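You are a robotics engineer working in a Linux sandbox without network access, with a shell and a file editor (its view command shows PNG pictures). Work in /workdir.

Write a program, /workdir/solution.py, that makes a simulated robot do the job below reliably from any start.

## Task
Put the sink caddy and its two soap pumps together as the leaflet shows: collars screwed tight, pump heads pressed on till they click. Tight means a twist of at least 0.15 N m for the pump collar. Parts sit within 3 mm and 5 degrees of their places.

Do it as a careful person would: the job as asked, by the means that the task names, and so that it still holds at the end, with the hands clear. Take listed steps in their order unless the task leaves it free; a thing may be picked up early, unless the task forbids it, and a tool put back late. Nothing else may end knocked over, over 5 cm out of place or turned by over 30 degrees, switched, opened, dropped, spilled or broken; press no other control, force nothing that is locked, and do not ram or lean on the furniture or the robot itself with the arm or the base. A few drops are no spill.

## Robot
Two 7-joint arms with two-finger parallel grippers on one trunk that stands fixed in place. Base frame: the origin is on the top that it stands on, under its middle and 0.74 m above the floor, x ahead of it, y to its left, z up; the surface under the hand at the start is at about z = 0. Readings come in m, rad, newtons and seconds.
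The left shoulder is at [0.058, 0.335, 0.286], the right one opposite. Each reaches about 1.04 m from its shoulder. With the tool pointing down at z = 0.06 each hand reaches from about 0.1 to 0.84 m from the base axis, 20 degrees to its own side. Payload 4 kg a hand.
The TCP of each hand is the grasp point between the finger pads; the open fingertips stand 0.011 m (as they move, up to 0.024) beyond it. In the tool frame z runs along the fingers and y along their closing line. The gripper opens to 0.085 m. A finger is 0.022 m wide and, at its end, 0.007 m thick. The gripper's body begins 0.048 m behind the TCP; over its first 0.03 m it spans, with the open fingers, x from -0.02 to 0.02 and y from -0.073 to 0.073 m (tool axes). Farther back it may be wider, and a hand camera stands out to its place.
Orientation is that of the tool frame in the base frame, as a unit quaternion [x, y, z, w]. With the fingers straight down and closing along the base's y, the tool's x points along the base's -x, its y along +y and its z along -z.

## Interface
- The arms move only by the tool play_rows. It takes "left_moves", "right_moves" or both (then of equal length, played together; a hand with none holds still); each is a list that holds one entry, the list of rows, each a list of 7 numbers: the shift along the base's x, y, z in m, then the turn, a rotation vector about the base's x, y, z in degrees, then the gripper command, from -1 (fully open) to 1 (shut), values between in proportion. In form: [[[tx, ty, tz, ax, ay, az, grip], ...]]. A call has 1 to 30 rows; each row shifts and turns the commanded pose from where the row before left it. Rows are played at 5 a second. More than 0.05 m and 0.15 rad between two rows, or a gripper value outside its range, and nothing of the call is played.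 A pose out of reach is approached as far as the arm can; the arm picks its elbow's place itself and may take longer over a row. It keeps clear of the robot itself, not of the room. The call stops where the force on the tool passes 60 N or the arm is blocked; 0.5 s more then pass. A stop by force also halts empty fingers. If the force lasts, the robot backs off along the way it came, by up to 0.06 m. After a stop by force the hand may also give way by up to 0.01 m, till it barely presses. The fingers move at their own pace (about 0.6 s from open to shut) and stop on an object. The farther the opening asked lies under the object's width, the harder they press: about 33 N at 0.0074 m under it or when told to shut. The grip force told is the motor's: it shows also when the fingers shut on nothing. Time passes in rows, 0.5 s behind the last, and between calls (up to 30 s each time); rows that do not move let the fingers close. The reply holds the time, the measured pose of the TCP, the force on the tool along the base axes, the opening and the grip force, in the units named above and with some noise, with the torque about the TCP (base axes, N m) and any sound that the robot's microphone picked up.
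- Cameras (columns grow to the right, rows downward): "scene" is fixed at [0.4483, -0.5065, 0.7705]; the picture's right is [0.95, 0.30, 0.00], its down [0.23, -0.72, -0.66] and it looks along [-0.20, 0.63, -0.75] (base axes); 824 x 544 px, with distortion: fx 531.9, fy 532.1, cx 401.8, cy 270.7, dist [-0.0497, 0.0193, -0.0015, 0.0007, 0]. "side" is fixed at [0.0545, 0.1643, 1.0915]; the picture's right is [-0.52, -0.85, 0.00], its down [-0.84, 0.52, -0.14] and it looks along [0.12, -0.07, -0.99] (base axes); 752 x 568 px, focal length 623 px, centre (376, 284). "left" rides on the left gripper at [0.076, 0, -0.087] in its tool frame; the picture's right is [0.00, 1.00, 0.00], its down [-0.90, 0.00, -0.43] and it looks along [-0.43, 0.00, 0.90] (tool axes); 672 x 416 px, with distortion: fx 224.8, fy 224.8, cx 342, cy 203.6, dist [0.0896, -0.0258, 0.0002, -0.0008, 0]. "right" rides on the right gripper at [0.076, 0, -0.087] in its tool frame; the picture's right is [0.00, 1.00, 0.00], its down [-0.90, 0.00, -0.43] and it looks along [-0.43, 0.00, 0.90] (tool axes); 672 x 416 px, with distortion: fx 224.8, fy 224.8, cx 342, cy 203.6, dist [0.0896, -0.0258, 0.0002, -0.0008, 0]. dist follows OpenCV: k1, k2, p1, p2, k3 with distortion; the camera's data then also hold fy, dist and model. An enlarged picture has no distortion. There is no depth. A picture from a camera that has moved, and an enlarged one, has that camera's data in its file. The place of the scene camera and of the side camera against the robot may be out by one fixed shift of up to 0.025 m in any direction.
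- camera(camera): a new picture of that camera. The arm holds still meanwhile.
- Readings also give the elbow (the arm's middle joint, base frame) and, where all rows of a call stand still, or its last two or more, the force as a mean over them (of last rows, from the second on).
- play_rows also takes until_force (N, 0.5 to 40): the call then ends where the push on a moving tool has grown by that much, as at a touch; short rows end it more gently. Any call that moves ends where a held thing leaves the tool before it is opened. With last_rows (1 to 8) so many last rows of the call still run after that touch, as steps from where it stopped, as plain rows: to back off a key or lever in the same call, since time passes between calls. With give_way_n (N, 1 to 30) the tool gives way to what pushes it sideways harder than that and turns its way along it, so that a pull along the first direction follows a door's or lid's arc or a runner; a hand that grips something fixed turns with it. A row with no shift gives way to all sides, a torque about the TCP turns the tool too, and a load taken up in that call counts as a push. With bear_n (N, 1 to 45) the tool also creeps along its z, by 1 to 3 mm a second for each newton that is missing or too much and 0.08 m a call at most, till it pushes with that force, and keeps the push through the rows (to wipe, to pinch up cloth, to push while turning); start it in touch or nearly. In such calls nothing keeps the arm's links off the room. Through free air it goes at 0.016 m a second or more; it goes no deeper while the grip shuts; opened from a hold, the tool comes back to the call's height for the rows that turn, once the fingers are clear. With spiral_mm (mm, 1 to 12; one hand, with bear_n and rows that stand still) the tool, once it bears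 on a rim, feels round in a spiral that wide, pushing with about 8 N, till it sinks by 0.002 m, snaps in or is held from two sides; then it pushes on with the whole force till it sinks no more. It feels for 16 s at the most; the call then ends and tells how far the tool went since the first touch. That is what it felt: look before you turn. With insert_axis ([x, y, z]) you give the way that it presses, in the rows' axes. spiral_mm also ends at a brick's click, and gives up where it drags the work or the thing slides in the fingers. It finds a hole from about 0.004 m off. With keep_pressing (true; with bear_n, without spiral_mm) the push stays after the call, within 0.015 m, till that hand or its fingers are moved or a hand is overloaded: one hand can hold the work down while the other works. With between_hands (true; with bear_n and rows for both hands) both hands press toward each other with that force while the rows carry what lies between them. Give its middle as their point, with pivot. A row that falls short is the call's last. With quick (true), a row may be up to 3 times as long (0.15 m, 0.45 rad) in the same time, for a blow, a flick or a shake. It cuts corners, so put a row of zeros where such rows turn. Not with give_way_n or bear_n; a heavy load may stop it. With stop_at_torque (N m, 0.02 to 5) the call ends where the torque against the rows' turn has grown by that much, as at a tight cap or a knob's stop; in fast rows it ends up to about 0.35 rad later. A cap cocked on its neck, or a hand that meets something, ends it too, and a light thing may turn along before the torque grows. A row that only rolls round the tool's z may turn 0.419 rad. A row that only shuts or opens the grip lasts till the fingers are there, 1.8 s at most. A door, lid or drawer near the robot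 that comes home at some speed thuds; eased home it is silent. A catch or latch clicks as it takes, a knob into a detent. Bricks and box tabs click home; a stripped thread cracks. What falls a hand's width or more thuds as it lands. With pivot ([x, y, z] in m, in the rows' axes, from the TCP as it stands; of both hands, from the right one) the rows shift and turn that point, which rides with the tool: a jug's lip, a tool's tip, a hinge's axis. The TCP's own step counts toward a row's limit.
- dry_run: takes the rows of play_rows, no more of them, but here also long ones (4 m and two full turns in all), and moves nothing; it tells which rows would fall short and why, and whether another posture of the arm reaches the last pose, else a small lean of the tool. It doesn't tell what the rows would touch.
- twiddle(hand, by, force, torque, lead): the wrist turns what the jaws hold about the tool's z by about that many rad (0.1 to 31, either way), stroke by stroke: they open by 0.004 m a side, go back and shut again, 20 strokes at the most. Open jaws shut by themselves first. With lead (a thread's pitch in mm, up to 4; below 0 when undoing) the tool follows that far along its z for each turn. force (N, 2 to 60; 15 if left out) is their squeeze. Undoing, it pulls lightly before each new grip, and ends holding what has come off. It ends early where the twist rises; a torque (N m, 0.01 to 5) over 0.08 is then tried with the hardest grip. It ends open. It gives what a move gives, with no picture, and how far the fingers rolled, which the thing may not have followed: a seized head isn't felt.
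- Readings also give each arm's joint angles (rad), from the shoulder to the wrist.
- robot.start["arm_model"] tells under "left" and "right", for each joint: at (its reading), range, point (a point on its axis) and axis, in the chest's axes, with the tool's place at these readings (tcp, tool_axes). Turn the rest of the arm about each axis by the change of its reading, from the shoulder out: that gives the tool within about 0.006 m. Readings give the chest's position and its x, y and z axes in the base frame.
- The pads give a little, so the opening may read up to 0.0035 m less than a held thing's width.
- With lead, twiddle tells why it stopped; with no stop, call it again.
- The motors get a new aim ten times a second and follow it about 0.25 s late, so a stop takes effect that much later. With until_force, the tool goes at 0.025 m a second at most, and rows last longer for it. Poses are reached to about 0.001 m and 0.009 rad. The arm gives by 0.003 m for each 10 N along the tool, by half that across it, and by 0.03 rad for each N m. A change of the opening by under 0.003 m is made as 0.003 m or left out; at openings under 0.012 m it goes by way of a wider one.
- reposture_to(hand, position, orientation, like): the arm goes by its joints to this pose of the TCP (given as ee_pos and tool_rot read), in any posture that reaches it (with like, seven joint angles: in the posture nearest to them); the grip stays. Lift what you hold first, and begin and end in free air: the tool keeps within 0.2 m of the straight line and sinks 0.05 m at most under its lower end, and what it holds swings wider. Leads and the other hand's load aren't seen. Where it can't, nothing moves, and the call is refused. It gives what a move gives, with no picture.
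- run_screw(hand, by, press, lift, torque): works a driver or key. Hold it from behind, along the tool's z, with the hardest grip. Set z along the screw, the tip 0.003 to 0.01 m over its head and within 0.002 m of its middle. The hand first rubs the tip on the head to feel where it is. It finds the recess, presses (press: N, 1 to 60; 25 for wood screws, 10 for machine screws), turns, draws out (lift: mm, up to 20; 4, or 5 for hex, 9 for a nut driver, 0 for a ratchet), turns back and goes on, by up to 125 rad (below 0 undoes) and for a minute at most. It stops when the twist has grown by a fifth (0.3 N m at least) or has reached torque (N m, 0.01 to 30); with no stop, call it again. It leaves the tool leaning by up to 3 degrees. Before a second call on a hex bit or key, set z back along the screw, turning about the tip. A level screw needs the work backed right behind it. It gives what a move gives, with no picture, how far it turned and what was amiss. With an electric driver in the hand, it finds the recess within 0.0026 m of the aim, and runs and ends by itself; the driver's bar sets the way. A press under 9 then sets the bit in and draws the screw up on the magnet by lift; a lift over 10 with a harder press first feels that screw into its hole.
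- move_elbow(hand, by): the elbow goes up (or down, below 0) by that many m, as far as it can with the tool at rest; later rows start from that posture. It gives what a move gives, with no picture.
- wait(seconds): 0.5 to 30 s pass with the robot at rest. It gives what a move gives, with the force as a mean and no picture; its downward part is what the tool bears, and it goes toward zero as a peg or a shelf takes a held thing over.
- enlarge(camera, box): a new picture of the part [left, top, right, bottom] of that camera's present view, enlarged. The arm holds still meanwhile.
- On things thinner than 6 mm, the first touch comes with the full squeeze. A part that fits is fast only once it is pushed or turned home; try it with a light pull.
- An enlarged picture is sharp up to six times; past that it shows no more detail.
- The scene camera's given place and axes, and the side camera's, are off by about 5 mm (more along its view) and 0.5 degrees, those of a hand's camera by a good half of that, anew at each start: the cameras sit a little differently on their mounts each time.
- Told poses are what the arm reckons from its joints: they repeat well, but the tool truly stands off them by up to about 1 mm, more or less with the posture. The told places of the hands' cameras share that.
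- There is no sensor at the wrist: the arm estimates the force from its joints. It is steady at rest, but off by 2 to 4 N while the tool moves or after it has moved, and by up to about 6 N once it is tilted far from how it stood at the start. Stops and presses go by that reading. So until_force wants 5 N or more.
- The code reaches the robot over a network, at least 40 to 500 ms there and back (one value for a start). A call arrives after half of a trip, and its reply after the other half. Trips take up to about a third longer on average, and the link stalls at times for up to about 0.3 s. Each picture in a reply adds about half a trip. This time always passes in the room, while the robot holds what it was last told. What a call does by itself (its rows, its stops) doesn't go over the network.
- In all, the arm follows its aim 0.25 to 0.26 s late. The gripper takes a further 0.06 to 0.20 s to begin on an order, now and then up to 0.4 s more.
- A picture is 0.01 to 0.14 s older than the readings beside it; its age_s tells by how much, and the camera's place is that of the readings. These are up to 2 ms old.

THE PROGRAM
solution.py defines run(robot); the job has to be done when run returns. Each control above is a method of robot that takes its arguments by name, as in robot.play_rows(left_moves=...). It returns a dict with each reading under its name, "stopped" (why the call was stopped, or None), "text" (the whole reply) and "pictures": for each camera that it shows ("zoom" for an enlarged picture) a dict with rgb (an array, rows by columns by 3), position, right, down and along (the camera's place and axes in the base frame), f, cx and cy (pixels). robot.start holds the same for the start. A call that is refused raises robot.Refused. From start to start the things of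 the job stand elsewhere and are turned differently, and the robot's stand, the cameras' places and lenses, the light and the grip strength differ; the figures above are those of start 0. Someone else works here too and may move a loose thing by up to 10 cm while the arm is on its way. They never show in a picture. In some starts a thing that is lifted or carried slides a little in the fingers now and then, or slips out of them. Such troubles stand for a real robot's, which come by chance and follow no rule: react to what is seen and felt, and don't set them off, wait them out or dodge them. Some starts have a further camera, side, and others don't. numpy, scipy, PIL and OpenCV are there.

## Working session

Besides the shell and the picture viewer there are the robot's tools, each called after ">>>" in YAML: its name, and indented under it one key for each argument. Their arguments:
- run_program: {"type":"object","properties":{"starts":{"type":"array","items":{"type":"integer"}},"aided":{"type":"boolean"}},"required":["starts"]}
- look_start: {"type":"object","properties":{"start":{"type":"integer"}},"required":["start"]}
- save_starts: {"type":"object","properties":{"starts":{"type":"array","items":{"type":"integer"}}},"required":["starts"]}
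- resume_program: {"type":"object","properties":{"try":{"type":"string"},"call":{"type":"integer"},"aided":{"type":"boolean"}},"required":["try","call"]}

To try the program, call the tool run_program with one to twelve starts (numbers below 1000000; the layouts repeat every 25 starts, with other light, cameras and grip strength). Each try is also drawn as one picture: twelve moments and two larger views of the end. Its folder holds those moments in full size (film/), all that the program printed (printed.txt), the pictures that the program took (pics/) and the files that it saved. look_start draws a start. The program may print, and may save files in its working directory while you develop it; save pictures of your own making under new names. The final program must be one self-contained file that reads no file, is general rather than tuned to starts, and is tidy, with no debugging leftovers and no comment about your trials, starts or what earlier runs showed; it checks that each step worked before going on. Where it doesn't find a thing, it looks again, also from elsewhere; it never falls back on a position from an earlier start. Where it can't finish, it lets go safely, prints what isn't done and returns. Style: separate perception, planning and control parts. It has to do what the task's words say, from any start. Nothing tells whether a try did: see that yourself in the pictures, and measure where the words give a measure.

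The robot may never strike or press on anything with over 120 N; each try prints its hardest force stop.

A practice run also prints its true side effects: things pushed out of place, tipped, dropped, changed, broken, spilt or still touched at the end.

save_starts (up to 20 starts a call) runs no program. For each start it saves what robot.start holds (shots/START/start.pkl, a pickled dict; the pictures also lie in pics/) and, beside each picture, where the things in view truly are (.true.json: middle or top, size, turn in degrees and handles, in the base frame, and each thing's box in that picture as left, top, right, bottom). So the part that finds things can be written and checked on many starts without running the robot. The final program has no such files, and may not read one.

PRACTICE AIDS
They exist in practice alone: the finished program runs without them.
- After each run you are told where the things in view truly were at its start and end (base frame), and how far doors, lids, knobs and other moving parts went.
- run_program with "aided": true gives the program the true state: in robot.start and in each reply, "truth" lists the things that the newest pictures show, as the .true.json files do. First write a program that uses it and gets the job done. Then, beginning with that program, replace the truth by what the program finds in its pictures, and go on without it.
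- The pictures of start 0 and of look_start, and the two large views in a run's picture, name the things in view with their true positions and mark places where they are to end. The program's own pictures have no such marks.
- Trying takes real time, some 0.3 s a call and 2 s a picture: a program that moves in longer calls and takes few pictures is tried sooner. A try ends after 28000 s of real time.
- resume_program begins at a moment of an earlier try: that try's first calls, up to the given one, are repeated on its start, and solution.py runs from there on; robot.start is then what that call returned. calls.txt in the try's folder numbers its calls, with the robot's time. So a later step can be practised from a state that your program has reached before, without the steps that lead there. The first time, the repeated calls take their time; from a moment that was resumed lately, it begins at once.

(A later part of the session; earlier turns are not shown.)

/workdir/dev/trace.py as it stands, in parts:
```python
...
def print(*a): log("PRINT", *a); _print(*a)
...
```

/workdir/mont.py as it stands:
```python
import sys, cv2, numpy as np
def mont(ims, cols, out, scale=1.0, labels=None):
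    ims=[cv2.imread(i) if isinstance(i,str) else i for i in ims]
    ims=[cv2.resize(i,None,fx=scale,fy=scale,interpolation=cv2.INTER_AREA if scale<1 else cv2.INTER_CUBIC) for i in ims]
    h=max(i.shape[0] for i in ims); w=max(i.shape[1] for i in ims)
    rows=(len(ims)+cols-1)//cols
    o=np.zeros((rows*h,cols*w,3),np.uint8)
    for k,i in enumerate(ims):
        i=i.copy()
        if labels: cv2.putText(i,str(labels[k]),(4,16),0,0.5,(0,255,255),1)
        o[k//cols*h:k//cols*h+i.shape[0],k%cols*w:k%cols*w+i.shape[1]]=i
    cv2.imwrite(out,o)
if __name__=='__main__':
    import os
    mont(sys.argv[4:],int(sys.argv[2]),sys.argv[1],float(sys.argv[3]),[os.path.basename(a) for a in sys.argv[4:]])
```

```bash
cd /workdir; cat src/62_leaflet.py; cat src/50_eyes.py
```

```text
# ======================================================================================
# Planning: the leaflet and where to build it
# ======================================================================================

def kit():
    """All that belongs to the job, the larger things first; where any of it is, is not known yet."""
    stand = Part(STAND)
    riders = [Part(shape, carrier=stand) for shape, _ in STAND_SEATS]
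    for rider, (_, seat) in zip(riders, STAND_SEATS):
        rider.pose = seat
    loose = (AMBER_BOTTLE, GREEN_BOTTLE, BRUSH, CUP, HEAD, HEAD, COLLAR, COLLAR, SPRING, SPRING)
    return [Part(CADDY), stand, *riders, *map(Part, loose)]


class Step:
    """A part that goes `depth` down into or over the top of its `guide`, an earlier step's part, `along` the
    guide's length. Once let go, or screwed down, it `sinks` some more."""

    def __init__(self, shape, guide=None, depth=0.0, along=0.0, sinks=0.0):
        self.shape, self.guide, self.depth, self.along, self.sinks = shape, guide, depth, along, sinks
        self.part, self.done = None, False

    @property
    def below(self):
        """The steps that this one stands on, from the caddy up."""
        return [*self.guide.below, self.guide] if self.guide else []

    @property
    def name(self):
        bottle = [step.shape.name for step in self.below if step.along]
        return " for the ".join([self.shape.name, *bottle])

    @property
    def seat(self):
        """The pose at which the part is let go. The spouts point to the caddy's front."""
        guide, yaw = self.guide.part, self.below[0].part.pose.yaw
        if self.shape is HEAD:
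            yaw += wrap(self.below[1].part.pose.yaw - yaw, math.pi / 2) / 2 - math.pi / 2
        return upright(guide.pose.apply([self.along, 0, guide.shape.height]) - UP * self.depth, yaw)

    @property
    def berth(self):
        return Berth(self.shape, self.seat, self.depth + 0.008)

    @property
    def carrier(self):
        return self.below[1].part if self.shape is COLLAR else self.guide.part

    @property
    def home(self):
        """The pose at which the part ends."""
        return self.seat.raised(-self.sinks)

    def holds(self, part):
        """Whether a part sits in the seat, though it may still have to be screwed or pressed down."""
        offset = part.middle - self.home.apply(self.shape.middle)
        proud = 0.016 if self.shape in (COLLAR, HEAD) else 0.004
        return math.hypot(*offset[:2]) < 0.006 and offset[2] < proud and part.pose.lean < 0.3

    @property
    def overhang(self):
        """How far a head leans out toward its spout, with the plunger under it; 0 where that is too little to tell."""
        offset = (self.part.middle - self.home.apply(self.shape.middle)) @ self.home.R[:, 0]
        return offset if offset > 0.0022 else 0.0

    @property
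    def is_home(self):
        askew = self.shape is HEAD and abs(wrap(self.part.pose.yaw - self.home.yaw)) > math.radians(2.5)
        return self.part.middle[2] - self.home.apply(self.shape.middle)[2] < 0.004 and not askew


def leaflet(caddy):
    """The steps in the leaflet's order: amber on the left, green on the right, seen from the front."""
    base = Step(CADDY)
    base.part = caddy
    bottles = [Step(AMBER_BOTTLE, base, 0.028, along=-POCKET), Step(GREEN_BOTTLE, base, 0.028, along=POCKET)]
    barrels = [Step(BARREL, bottle, 0.094) for bottle in bottles]
    springs = [Step(SPRING, barrel, 0.011, sinks=0.032) for barrel in barrels]
    plungers = [Step(PLUNGER, barrel, 0.017) for barrel in barrels]
    collars = [Step(COLLAR, plunger, 0.053, sinks=0.01) for plunger in plungers]
    heads = [Step(HEAD, plunger, 0.014) for plunger in plungers]
    cup = Step(CUP, base, 0.014, sinks=0.014)
    return [*bottles, *barrels, *springs, *plungers, *collars, *heads, cup, Step(BRUSH, cup, 0.046)]


class Site:
    """Judges places for the caddy by how well the arms could do every step there."""

    GOOD = 3.0

    def __init__(self, planner):
        self.planner, self.arms, self.world = planner, planner.arms, planner.world
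        self.caddy, = self.world.of_shape(CADDY)

    def rehearsal(self, pose, bystanders):
        """Each step for a caddy at this pose, with a planner for a world in which the steps before it are done."""
        caddy = Part(CADDY, pose)
        planner = self.planner.imagining([caddy, *bystanders])
        for step in leaflet(caddy):
            yield step, planner
            step.part = Part(step.shape, step.home)
            planner.world.parts.append(step.part)

    @staticmethod
    def screwing_cost(planner, arm, pose):
        """The cost of turning a collar that may stand a little nearer or farther than at this pose."""
        outward = unit((pose.p - arm.kinematics.shoulder) * [1, 1, 0])
        collars = [Part(COLLAR, pose.shifted(0.01 * (side * outward - UP))) for side in (-1, 1)]
        return max(planner.stroke(arm, collar)[0].cost for collar in collars)

    def cost(self, pose):
        """The cost of the most awkward step, with a share of that of all steps."""
        costs = [0.0]
        for step, planner in self.rehearsal(pose, self.world.of_shape(STAND)):
            if step.along:
                neck = pose @ Pose((step.along, 0, 0.109))
                costs.append(min(self.screwing_cost(planner, arm, neck) for arm in self.arms))
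            if max(costs) == np.inf:
                break
            costs.append(np.inf)
            for pitch in PITCHES[:5]:
                holds = [grasp(step.shape, step.shape.holds[0], pitch, side).inverse()
                         for side in (0, math.pi)[:1 + (step.shape is HEAD)]]
                if costs[-1] > 0.8 + 1.2 * abs(pitch):
                    puts = [dock for arm in self.arms for hold in holds
                            for dock in planner.puts(arm, hold, step.shape.width, step.berth)]
                    costs[-1] = min([costs[-1], *(dock.cost for dock in puts)])
        return max(costs) + 0.2 * np.mean(costs)

    def clearances(self):
        """Moves (part, pick, berth) for loose parts that no hand could take any more once it is their turn."""
        bystanders = [part for part in self.world.parts if part is not self.caddy]
        for step, planner in self.rehearsal(self.caddy.pose, bystanders):
            for part in self.world.of_shape(step.shape):
                if not part.carrier and self.caddy.distance(part.middle) < 0.3 and not planner.picks(part):
                    pick, stop = planner.detour(part, step.berth, self.planner.picks(part))
                    if pick:
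                        yield part, pick, stop

    def as_it_stands(self):
        """The cost of building where the caddy is, and its pose with the better of its long sides as the front."""
        poses = [self.caddy.pose, self.caddy.pose.spun(math.pi)]
        return min(((self.cost(pose), pose) for pose in poses), key=lambda choice: choice[0])

    def open_places(self):
        """Free poses for the caddy, the more promising first: roomy, well within reach and the table, and near."""
        room = self.world.room
        below = self.world.distance(room.ground + UP * 0.015, (self.caddy,)) * grown(room.hull, -3)
        above = np.minimum(room.distance(room.ground + UP * 0.21), self.world.robot_distance(room.ground + UP * 0.25))
        reach = np.min([np.abs(np.linalg.norm((room.ground - shoulder)[..., :2], axis=-1) - 0.42)
                        for shoulder in self.world.shoulders], 0)
        inland = ndimage.distance_transform_edt(room.table, room.CELL)
        ease = ramp(above, 0.06, 0.16) * ramp(reach, 0.22, 0.12) * ramp(inland, -0.1, 0.16)
        spots = room.ground[::2, ::2][below[::2, ::2] > 0.05]
        places = []
        for yaw in np.arange(12) * math.pi / 12:
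            clearance = room.at(below, spots[:, None] + upright(0 * UP, yaw).apply(CADDY.corners)).min(1)
            merit = (room.at(ease, spots + POCKET * heading(yaw)) * room.at(ease, spots - POCKET * heading(yaw))
                     + 12 * np.minimum(clearance, 0.045) - 0.4 * np.linalg.norm(spots - self.caddy.pose.p, axis=1))
            places.append(np.c_[spots, np.full(len(spots), yaw), merit][clearance > 0.015])
        places = np.concatenate(places)
        while len(places):
            best = places[places[:, 4].argmax()]
            yield upright(best[:3], best[3])
            askew = np.abs(wrap(places[:, 3] - best[3], math.pi))
            places = places[np.linalg.norm(places[:, :3] - best[:3], axis=1) + 0.1 * askew > 0.05]

    def elsewhere(self, limit):
        """A pick and a free berth for the caddy that costs less than the limit, or (None, None)."""
        picks = self.planner.picks(self.caddy)
        best = (None, None)
        for pose in itertools.islice(self.open_places(), 20 * bool(picks)):
            berth = Berth(CADDY, pose)
            pick, _ = self.planner.best_pick(self.caddy, berth, picks)
            cost = min(self.cost(pose.spun(a)) for a in (0, math.pi)) if pick else np.inf
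            if cost < limit:
                best, limit = (pick, berth), cost
            if limit < self.GOOD:
                break
        return best


# ======================================================================================
# Perception: taking pictures and telling what they show
# ======================================================================================

class Eyes:
    """Takes pictures with the hand cameras and marks where the robot itself is in the way."""

    def __init__(self, robot, arms, world):
        self.robot, self.arms, self.world = robot, arms, world
        pictures = robot.start["pictures"]
        self.lenses = {arm: Picture(pictures[arm.side]) for arm in arms}
        self.told_mounts = {arm: arm.pose.inverse() @ self.lenses[arm].camera for arm in arms}
        self.mounts = dict(self.told_mounts)
        self.tones = {arm: Scan(self.develop(pictures[arm.side], arm)).usual for arm in arms}
        self.calibrated = set()
        for name in sorted(set(pictures) - {arm.side for arm in arms}):
            world.room.add(Scan(self.develop(pictures[name])), exact=False)

    def calibrate(self, arm):
        """Finds how the camera really sits on the hand, from the pads of the open fingers."""
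        pictures = [self.close(arm, arm.pose.apply(PAD_EDGES * [1, side, 1]), 0.012, masked=False) for side in (-1, 1)]
        belief = Belief(arm.pose, arm.pose @ Pose(self.mounts[arm].p), [0.003] * 3, [0.35] * 3)
        match = best_match(BRUSH, belief, pictures, tolerance=0.0007, outline=PadOutline)
        if match.support > 0.65:
            self.mounts[arm] = match.pose.inverse() @ arm.pose @ self.mounts[arm]
            self.calibrated.add(arm)

    def robot_solids(self, viewer=None):
        """Corner points of convex solids that together cover the robot and what it holds."""
        balls = [(np.add(MAST[0], s * np.subtract(MAST[1], MAST[0])), MAST[2] + 0.01) for s in np.linspace(0, 1, 30)]
        solids = [solid.corners() for solid in TRUNK.solids]
        for arm in self.arms:
            shoulder, own = arm.kinematics.shoulder, arm is viewer
            balls += [(shoulder * [1, 1, s], LINK_RADIUS + 0.008) for s in np.linspace(0.1, 1, 8)] + [(shoulder, 0.08)]
            centres, radii, _ = Planner.body(arm, arm.joints[None], arm.opening, tool=arm.pose)
            balls += [(c, r + (0.001 if own else 0.008)) for c, r in zip(centres[0], radii)
                      if not own or r > 0.05 or (r < 0.021 and (c - arm.pose.p) @ arm.pose.R[:, 0] < 0.02)]
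            if arm.held:
                solids += [padded(arm.carried.apply(hull), 0.002) for hull in arm.held.shape.hulls]
        return solids + [padded(centre, radius) for centre, radius in balls]

    def develop(self, data, arm=None, masked=True):
        """Makes a picture of a camera's data. A hand camera's axes tell the hand's turn finer than the arm does."""
        picture = Picture(data)
        if arm:
            arm.pose = Pose(arm.pose.p, picture.camera.R @ self.told_mounts[arm].R.T)
            picture.camera = arm.pose @ self.mounts[arm]
        if masked:
            picture.hidden = grown(picture.covered_by(self.robot_solids(arm)), 2)
        return picture

    def scan(self, arm):
        """A wide picture, sorted by colour, which also goes into the map of the room."""
        scan = Scan(self.develop(self.robot.camera(camera=arm.side)["pictures"][arm.side], arm), self.tones[arm])
        self.world.room.add(scan)
        return scan

    def where(self, arm, points, tool=None):
        """Pixels of points in the wide picture that the hand's camera would take from this tool pose."""
        return self.lenses[arm].project(points, (tool or arm.pose) @ self.mounts[arm])

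    def close(self, arm, points, margin=0.01, masked=True):
        """An enlarged picture that takes in these points with a margin in metres, or None if out of view."""
        arm.steady()
        lens = self.lenses[arm]
        pixels = self.where(arm, padded(points, margin))
        pixels = pixels[pixels[:, 0] > -9e3]
        if not len(pixels) or not lens.inside(pixels.mean(0), 4):
            return None
        low, high = np.maximum(pixels.min(0), 0), np.minimum(pixels.max(0), lens.size)
        half = lens.size / 2 * np.clip(((high - low) / lens.size).max(), 1 / 7, 1)
        middle = np.clip((low + high) / 2, half, lens.size - half)
        box = np.rint(np.r_[middle - half, middle + half]).astype(int).tolist()
        return self.develop(self.robot.enlarge(camera=arm.side, box=box)["pictures"]["zoom"], arm, masked)


class Inspector:
    """Tells from pictures what lies where, and keeps the world up to date."""

    SURE = 0.5
    SEEN = 0.3
    LEAN = {BARREL: 1.0, PLUNGER: 2.0, COLLAR: 1.0, HEAD: 1.0, BRUSH: 1.0}

    def __init__(self, eyes, world):
        self.eyes, self.world = eyes, world
        self.rejected, self.phantoms = [], []

    def begin_anew(self):
        """Gives all sightings a new chance, but those that were once believed and then given up."""
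        self.rejected = list(self.phantoms)

    def give_up(self, part):
        """Stops believing that a part is where it was taken to be. What it sits in is doubted first."""
        sighting = Sighting(part.shape, part.pose)
        if part.carrier and not any(sighting.is_like(phantom) for phantom in self.phantoms):
            self.world.lose(part.carriers[-1])
        else:
            self.world.detach(part)
        self.phantoms.append(sighting)

    def neighbours(self, point, besides=()):
        """The parts that may hide something at this point."""
        return [part for part in self.world.placed
                if part not in besides and np.linalg.norm(part.middle - point) < part.shape.extent + 0.12]

    def spots_in(self, picture, spacing):
        """Points of the table that a picture shows steeply enough."""
        steps = np.arange(-0.55, 0.55, spacing)
        spots = np.stack(np.meshgrid(steps, steps, [0]), -1).reshape(-1, 3) + picture.camera.p * [1, 1, 0]
        spots = spots[(unit(picture.camera.p - spots)[:, 2] > 0.6) & picture.inside(picture.project(spots))]
        return spots[self.world.room.at(grown(self.world.room.table, -2), spots)]

    def worth_a_look(self, sighting):
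        refusals = sum(sighting.is_like(earlier) for earlier in self.rejected)
        return refusals < 2 and self.world.robot_distance(sighting.middle) > 0

    def verdict(self, match, scan, picture, others, sure=SURE, tinted=0.15):
        """The pose that a fit gives, if a wide and a close picture leave no doubt that it shows the part."""
        shape, pose, room = match.shape, match.pose, self.world.room
        sure = 0.65 if room.at(room.fixtures, pose.apply(shape.middle)) else sure
        if (match.support < sure or tinted_share(scan, match) < tinted or is_double(picture, shape, pose, others)
                or shape is SPRING and not shows_coils(picture, pose)):
            return None
        return pose @ Pose(2 * shape.middle, FINGERS_DOWN) if is_upended(picture, shape, pose) else pose

    def bear_out(self, arm, scan, sighting, in_view, rests=(), **leeway):
        """The exact pose of a sighted part if so much of it is in view and a closer look shows that it is one."""
        shape, others = sighting.shape, self.neighbours(sighting.middle)
        if not self.worth_a_look(sighting):
            return None
        if Outline(shape, sighting.pose, scan.picture, others).share_in_view < in_view:
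            return None
        picture = self.eyes.close(arm, sighting.pose.apply(shape.corners), 0.03 if shape is HEAD else 0.02)
        if not picture:
            return None
        tolerance = max(0.0012, shape.extent / 40)
        match = best_match(shape, Belief.resting(shape, sighting.pose, **leeway), [picture], others, tolerance)
        for pose in rivals(shape, match.pose, rests) if match.support > 0.4 else ():
            rival = best_match(shape, Belief.resting(shape, pose, 0.005), [picture], others, 0.0016, tries=1)
            match = max(match, rival, key=credit)
        pose = self.verdict(match, scan, picture, others)
        if pose and match.lines.share_in_view > 0.9 * in_view:
            return pose
        self.rejected.append(sighting)
        return None

    def look_into(self, arm, scan, part, seat, carrier):
        """Looks whether a lost part has dropped into a seat."""
        pose = self.bear_out(arm, scan, Sighting(part.shape, seat), 0.12, slack=0.002, lean=1.5, height=0.003)
        if pose:
            self.world.settle(part, pose, carrier)

    def identify(self, arm, scan, parts, fallen):
        """Gives like parts the poses that a wide picture suggests and a closer look bears out."""
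        shape = self.world.with_riders(parts[0])
        rests = shape.rests if fallen else shape.rests[:1]
        spots = self.spots_in(scan.picture, 0.004 if shape.extent < 0.06 else 0.007)
        enough = len(self.rejected) + len(rests) + 2
        found = [sighting for rest in rests for sighting in sightings(scan, shape, rest, spots)]
        for sighting in sorted(found, key=lambda sighting: -sighting.score):
            taken = any(part.distance(sighting.middle) < 0.004 for part in self.world.placed)
            if parts and len(self.rejected) < enough and not taken:
                pose = self.bear_out(arm, scan, sighting, 0.6, rests, slack=max(0.005, shape.extent / 14))
                if pose:
                    self.world.settle(parts.pop(), pose)

    def look_for(self, arm, scan, parts, fallen):
        """Looks in a wide picture for these parts, standing or also `fallen` over."""
        for shape in dict.fromkeys(part.shape for part in parts):
            self.identify(arm, scan, [part for part in parts if part.shape is shape], fallen)

    def look_for_leaning(self, arm, scan, part):
        """Looks for a lost part that has come to rest against or on top of something."""
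        shape, others = part.shape, self.world.placed
        patches = stray_patches(scan, shape, others)
        for spot in stray_spots(scan.picture, patches, part)[:3]:
            picture = self.eyes.close(arm, spot, 1.3 * shape.extent + 0.035)
            if not picture:
                continue
            match = leaning_match(picture, masked_but_for(picture, scan.picture, patches), shape, spot, others)
            pose = match and self.verdict(match, scan, picture, others, sure=0.56, tinted=0.5)
            if pose and self.worth_a_look(Sighting(shape, pose)):
                return self.world.settle(part, pose, leaning=True)

    def measure(self, part, pictures, slack=0.003, height=0.001, least=SEEN):
        """Fits a part near where it is believed to be. Tells whether the last picture shows it there,
        and gives None if that picture cannot tell."""
        others = self.neighbours(part.middle, [part])
        if not pictures[-1] or Outline(part.shape, part.pose, pictures[-1], others).crisp.sum() < 15:
            return None
        if part.leaning:
            belief, tolerance = Belief.loose(part.shape, part.pose, 0.003), 0.002
        else:
            lean = self.LEAN.get(part.shape, 0.2) if part.carrier else 0.2
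            belief, tolerance = Belief.resting(part.shape, part.pose, slack, lean, height), 0.001
        views = [picture for picture in pictures if picture]
        match = best_match(part.shape, belief, views, others, tolerance)
        if match.support < 0.6 and part.shape is PLUNGER and part.carrier and part.carrier.shape is STAND:
            askew = best_match(PLUNGER, Belief.tipping(part.pose, slack), views, others)
            if askew.support > match.support + 0.1:
                match, part.leaning = askew, True
        if match.supports.get(pictures[-1], 0) < least + 0.15 and any(pictures[:-1]):
            alone = best_match(part.shape, belief, pictures[-1:], others, tolerance)
            match = alone if alone.support > match.supports.get(pictures[-1], 0) + 0.12 else match
        if match.supports.get(pictures[-1], 0) < least or is_upended(pictures[-1], part.shape, match.pose):
            return False
        self.world.move(part, match.pose)
        return True

    def measure_held(self, arm):
        """Finds how the held part sits between the fingers, where it may have slid or swung."""
        picture = self.eyes.close(arm, arm.pose.apply(arm.load), 0.012, masked=False)
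        shape, pose = arm.held.shape, arm.carried
        tip, y = fingertip(arm.span), arm.span / 2 - 0.0005
        pads = [Block((-0.011, y, tip - 0.04), (0.011, y + 0.02, tip)).hull() * [1, side, 1] for side in (-1, 1)]
        picture.hidden = picture.covered_by([arm.pose.apply(pad) for pad in pads])
        grip, sideways = arm.pose @ Pose(pad_centre(arm.span)), 0.0005 + 0.004 * abs(arm.pose.R[2, 0])
        swing = 3.0 if shape is HEAD else 0.5
        firm = best_match(shape, Belief(pose, grip, [0.0004, 0.0002, 0.0006], [0.2, 0.4, 0.5]), [picture], tries=1)
        slid = best_match(shape, Belief(pose, grip, [sideways, 0.0002, 0.0045], [0.2, 2.0, swing]), [picture])
        match = slid if slid.support > firm.support + 0.05 else firm
        sunk = [(pose.raised(-drop), max(match.support + 0.1, 0.6)) for drop in (-0.01, 0.008, 0.016, 0.024)]
        swung = [(grip @ Pose(R=turn([0, 1, 0], angle)) @ grip.inverse() @ pose, 0.75)
                 for angle in np.radians(np.r_[-100:-10:10, 20:110:10])]
        for guess, least in sunk + swung if match.support < 0.65 else ():
            belief = Belief(guess, grip, [0.003, 0.0002, 0.004], [0.2, 4, swing])
            rival = best_match(shape, belief, [picture], tolerance=0.0015, tries=1)
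            match = rival if rival.support > max(match.support, least) else match
        if match.support > self.SEEN:
            arm.in_hand = arm.pose.inverse() @ match.pose
```

```bash
cd /workdir; python3 - <<'E'
import cv2,glob,os
from mont import mont
fs=['runs/029_start17/film/%s'%f for f in ('08_770s.png','09_904s.png','10_1055s.png','11_1205s.png')]
ims=[cv2.imread(f) for f in fs]
print(ims[0].shape)
h,w=ims[0].shape[:2]
ims=[i[int(h*.3):int(h*.75),int(w*.38):int(w*.72)] for i in ims]
mont(ims,4,'tmp/m1.png',1.6,[os.path.basename(f) for f in fs])
E
grep -n "enlarge\|camera" runs/029_start17/calls.txt | awk '$2>780' | tr '\n' ';' | cut -c1-2500; ls runs/029_start17/pics/*.png | tail -60 | xargs -n1 basename | tr '\n' ' '
```

```text
(400, 640, 3)
510:510 853.1 s enlarge;518:518 870.5 s enlarge;521:521 873.1 s enlarge;533:533 887.6 s enlarge;536:536 890.0 s enlarge;537:537 890.4 s enlarge;548:548 908.1 s enlarge;553:553 916.3 s enlarge;556:556 918.9 s enlarge;568:568 935.4 s enlarge;571:571 937.8 s enlarge;572:572 938.2 s enlarge;583:583 954.5 s enlarge;592:592 986.6 s enlarge;595:595 989.2 s enlarge;605:605 1003.3 s enlarge;619:619 1032.7 s enlarge;622:622 1035.3 s enlarge;634:634 1052.6 s enlarge;637:637 1055.0 s enlarge;638:638 1055.5 s enlarge;647:647 1066.1 s enlarge;656:656 1096.3 s enlarge;659:659 1098.8 s enlarge;669:669 1111.3 s enlarge;682:682 1138.4 s enlarge;685:685 1141.0 s enlarge;688:688 1143.8 s camera;689:689 1144.8 s enlarge;690:690 1145.3 s enlarge;695:695 1159.1 s enlarge;698:698 1161.6 s enlarge;710:710 1176.3 s enlarge;713:713 1178.8 s enlarge;714:714 1179.2 s enlarge;723:723 1193.9 s enlarge;
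365_zoom.png 366_zoom.png 376_zoom.png 381_zoom.png 384_zoom.png 395_zoom.png 396_zoom.png 399_zoom.png 400_zoom.png 401_zoom.png 415_zoom.png 420_zoom.png 423_zoom.png 466_zoom.png 475_zoom.png 478_zoom.png 491_zoom.png 492_zoom.png 495_zoom.png 496_zoom.png 497_zoom.png 509_zoom.png 515_zoom.png 519_zoom.png 560_zoom.png 569_zoom.png 572_zoom.png 584_zoom.png 587_zoom.png 588_zoom.png 600_zoom.png 605_zoom.png 608_zoom.png 620_zoom.png 623_zoom.png 624_zoom.png 636_zoom.png 645_zoom.png 648_zoom.png 659_zoom.png 673_zoom.png 676_zoom.png 688_zoom.png 692_zoom.png 693_zoom.png 702_zoom.png 711_zoom.png 714_zoom.png 725_zoom.png 738_zoom.png 741_zoom.png 744_right.png 745_zoom.png 746_zoom.png 751_zoom.png 754_zoom.png 767_zoom.png 770_zoom.png 771_zoom.png 780_zoom.png 
```

View /workdir/tmp/m1.png

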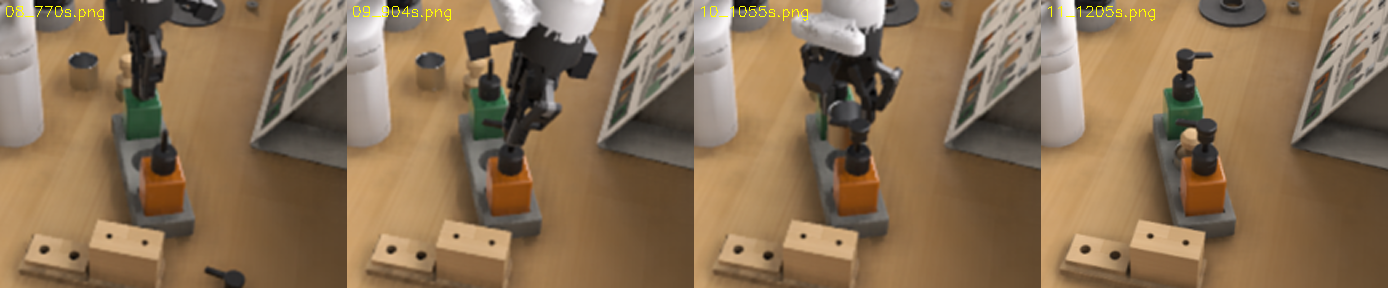

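```bash
cd /workdir; python3 mont.py tmp/m1.png 4 0.55 $(for n in 560 569 572 584 587 588 600 605 608 620 623 636; do echo runs/029_start17/pics/${n}_zoom.png; done)
```

```text
(no output)
```

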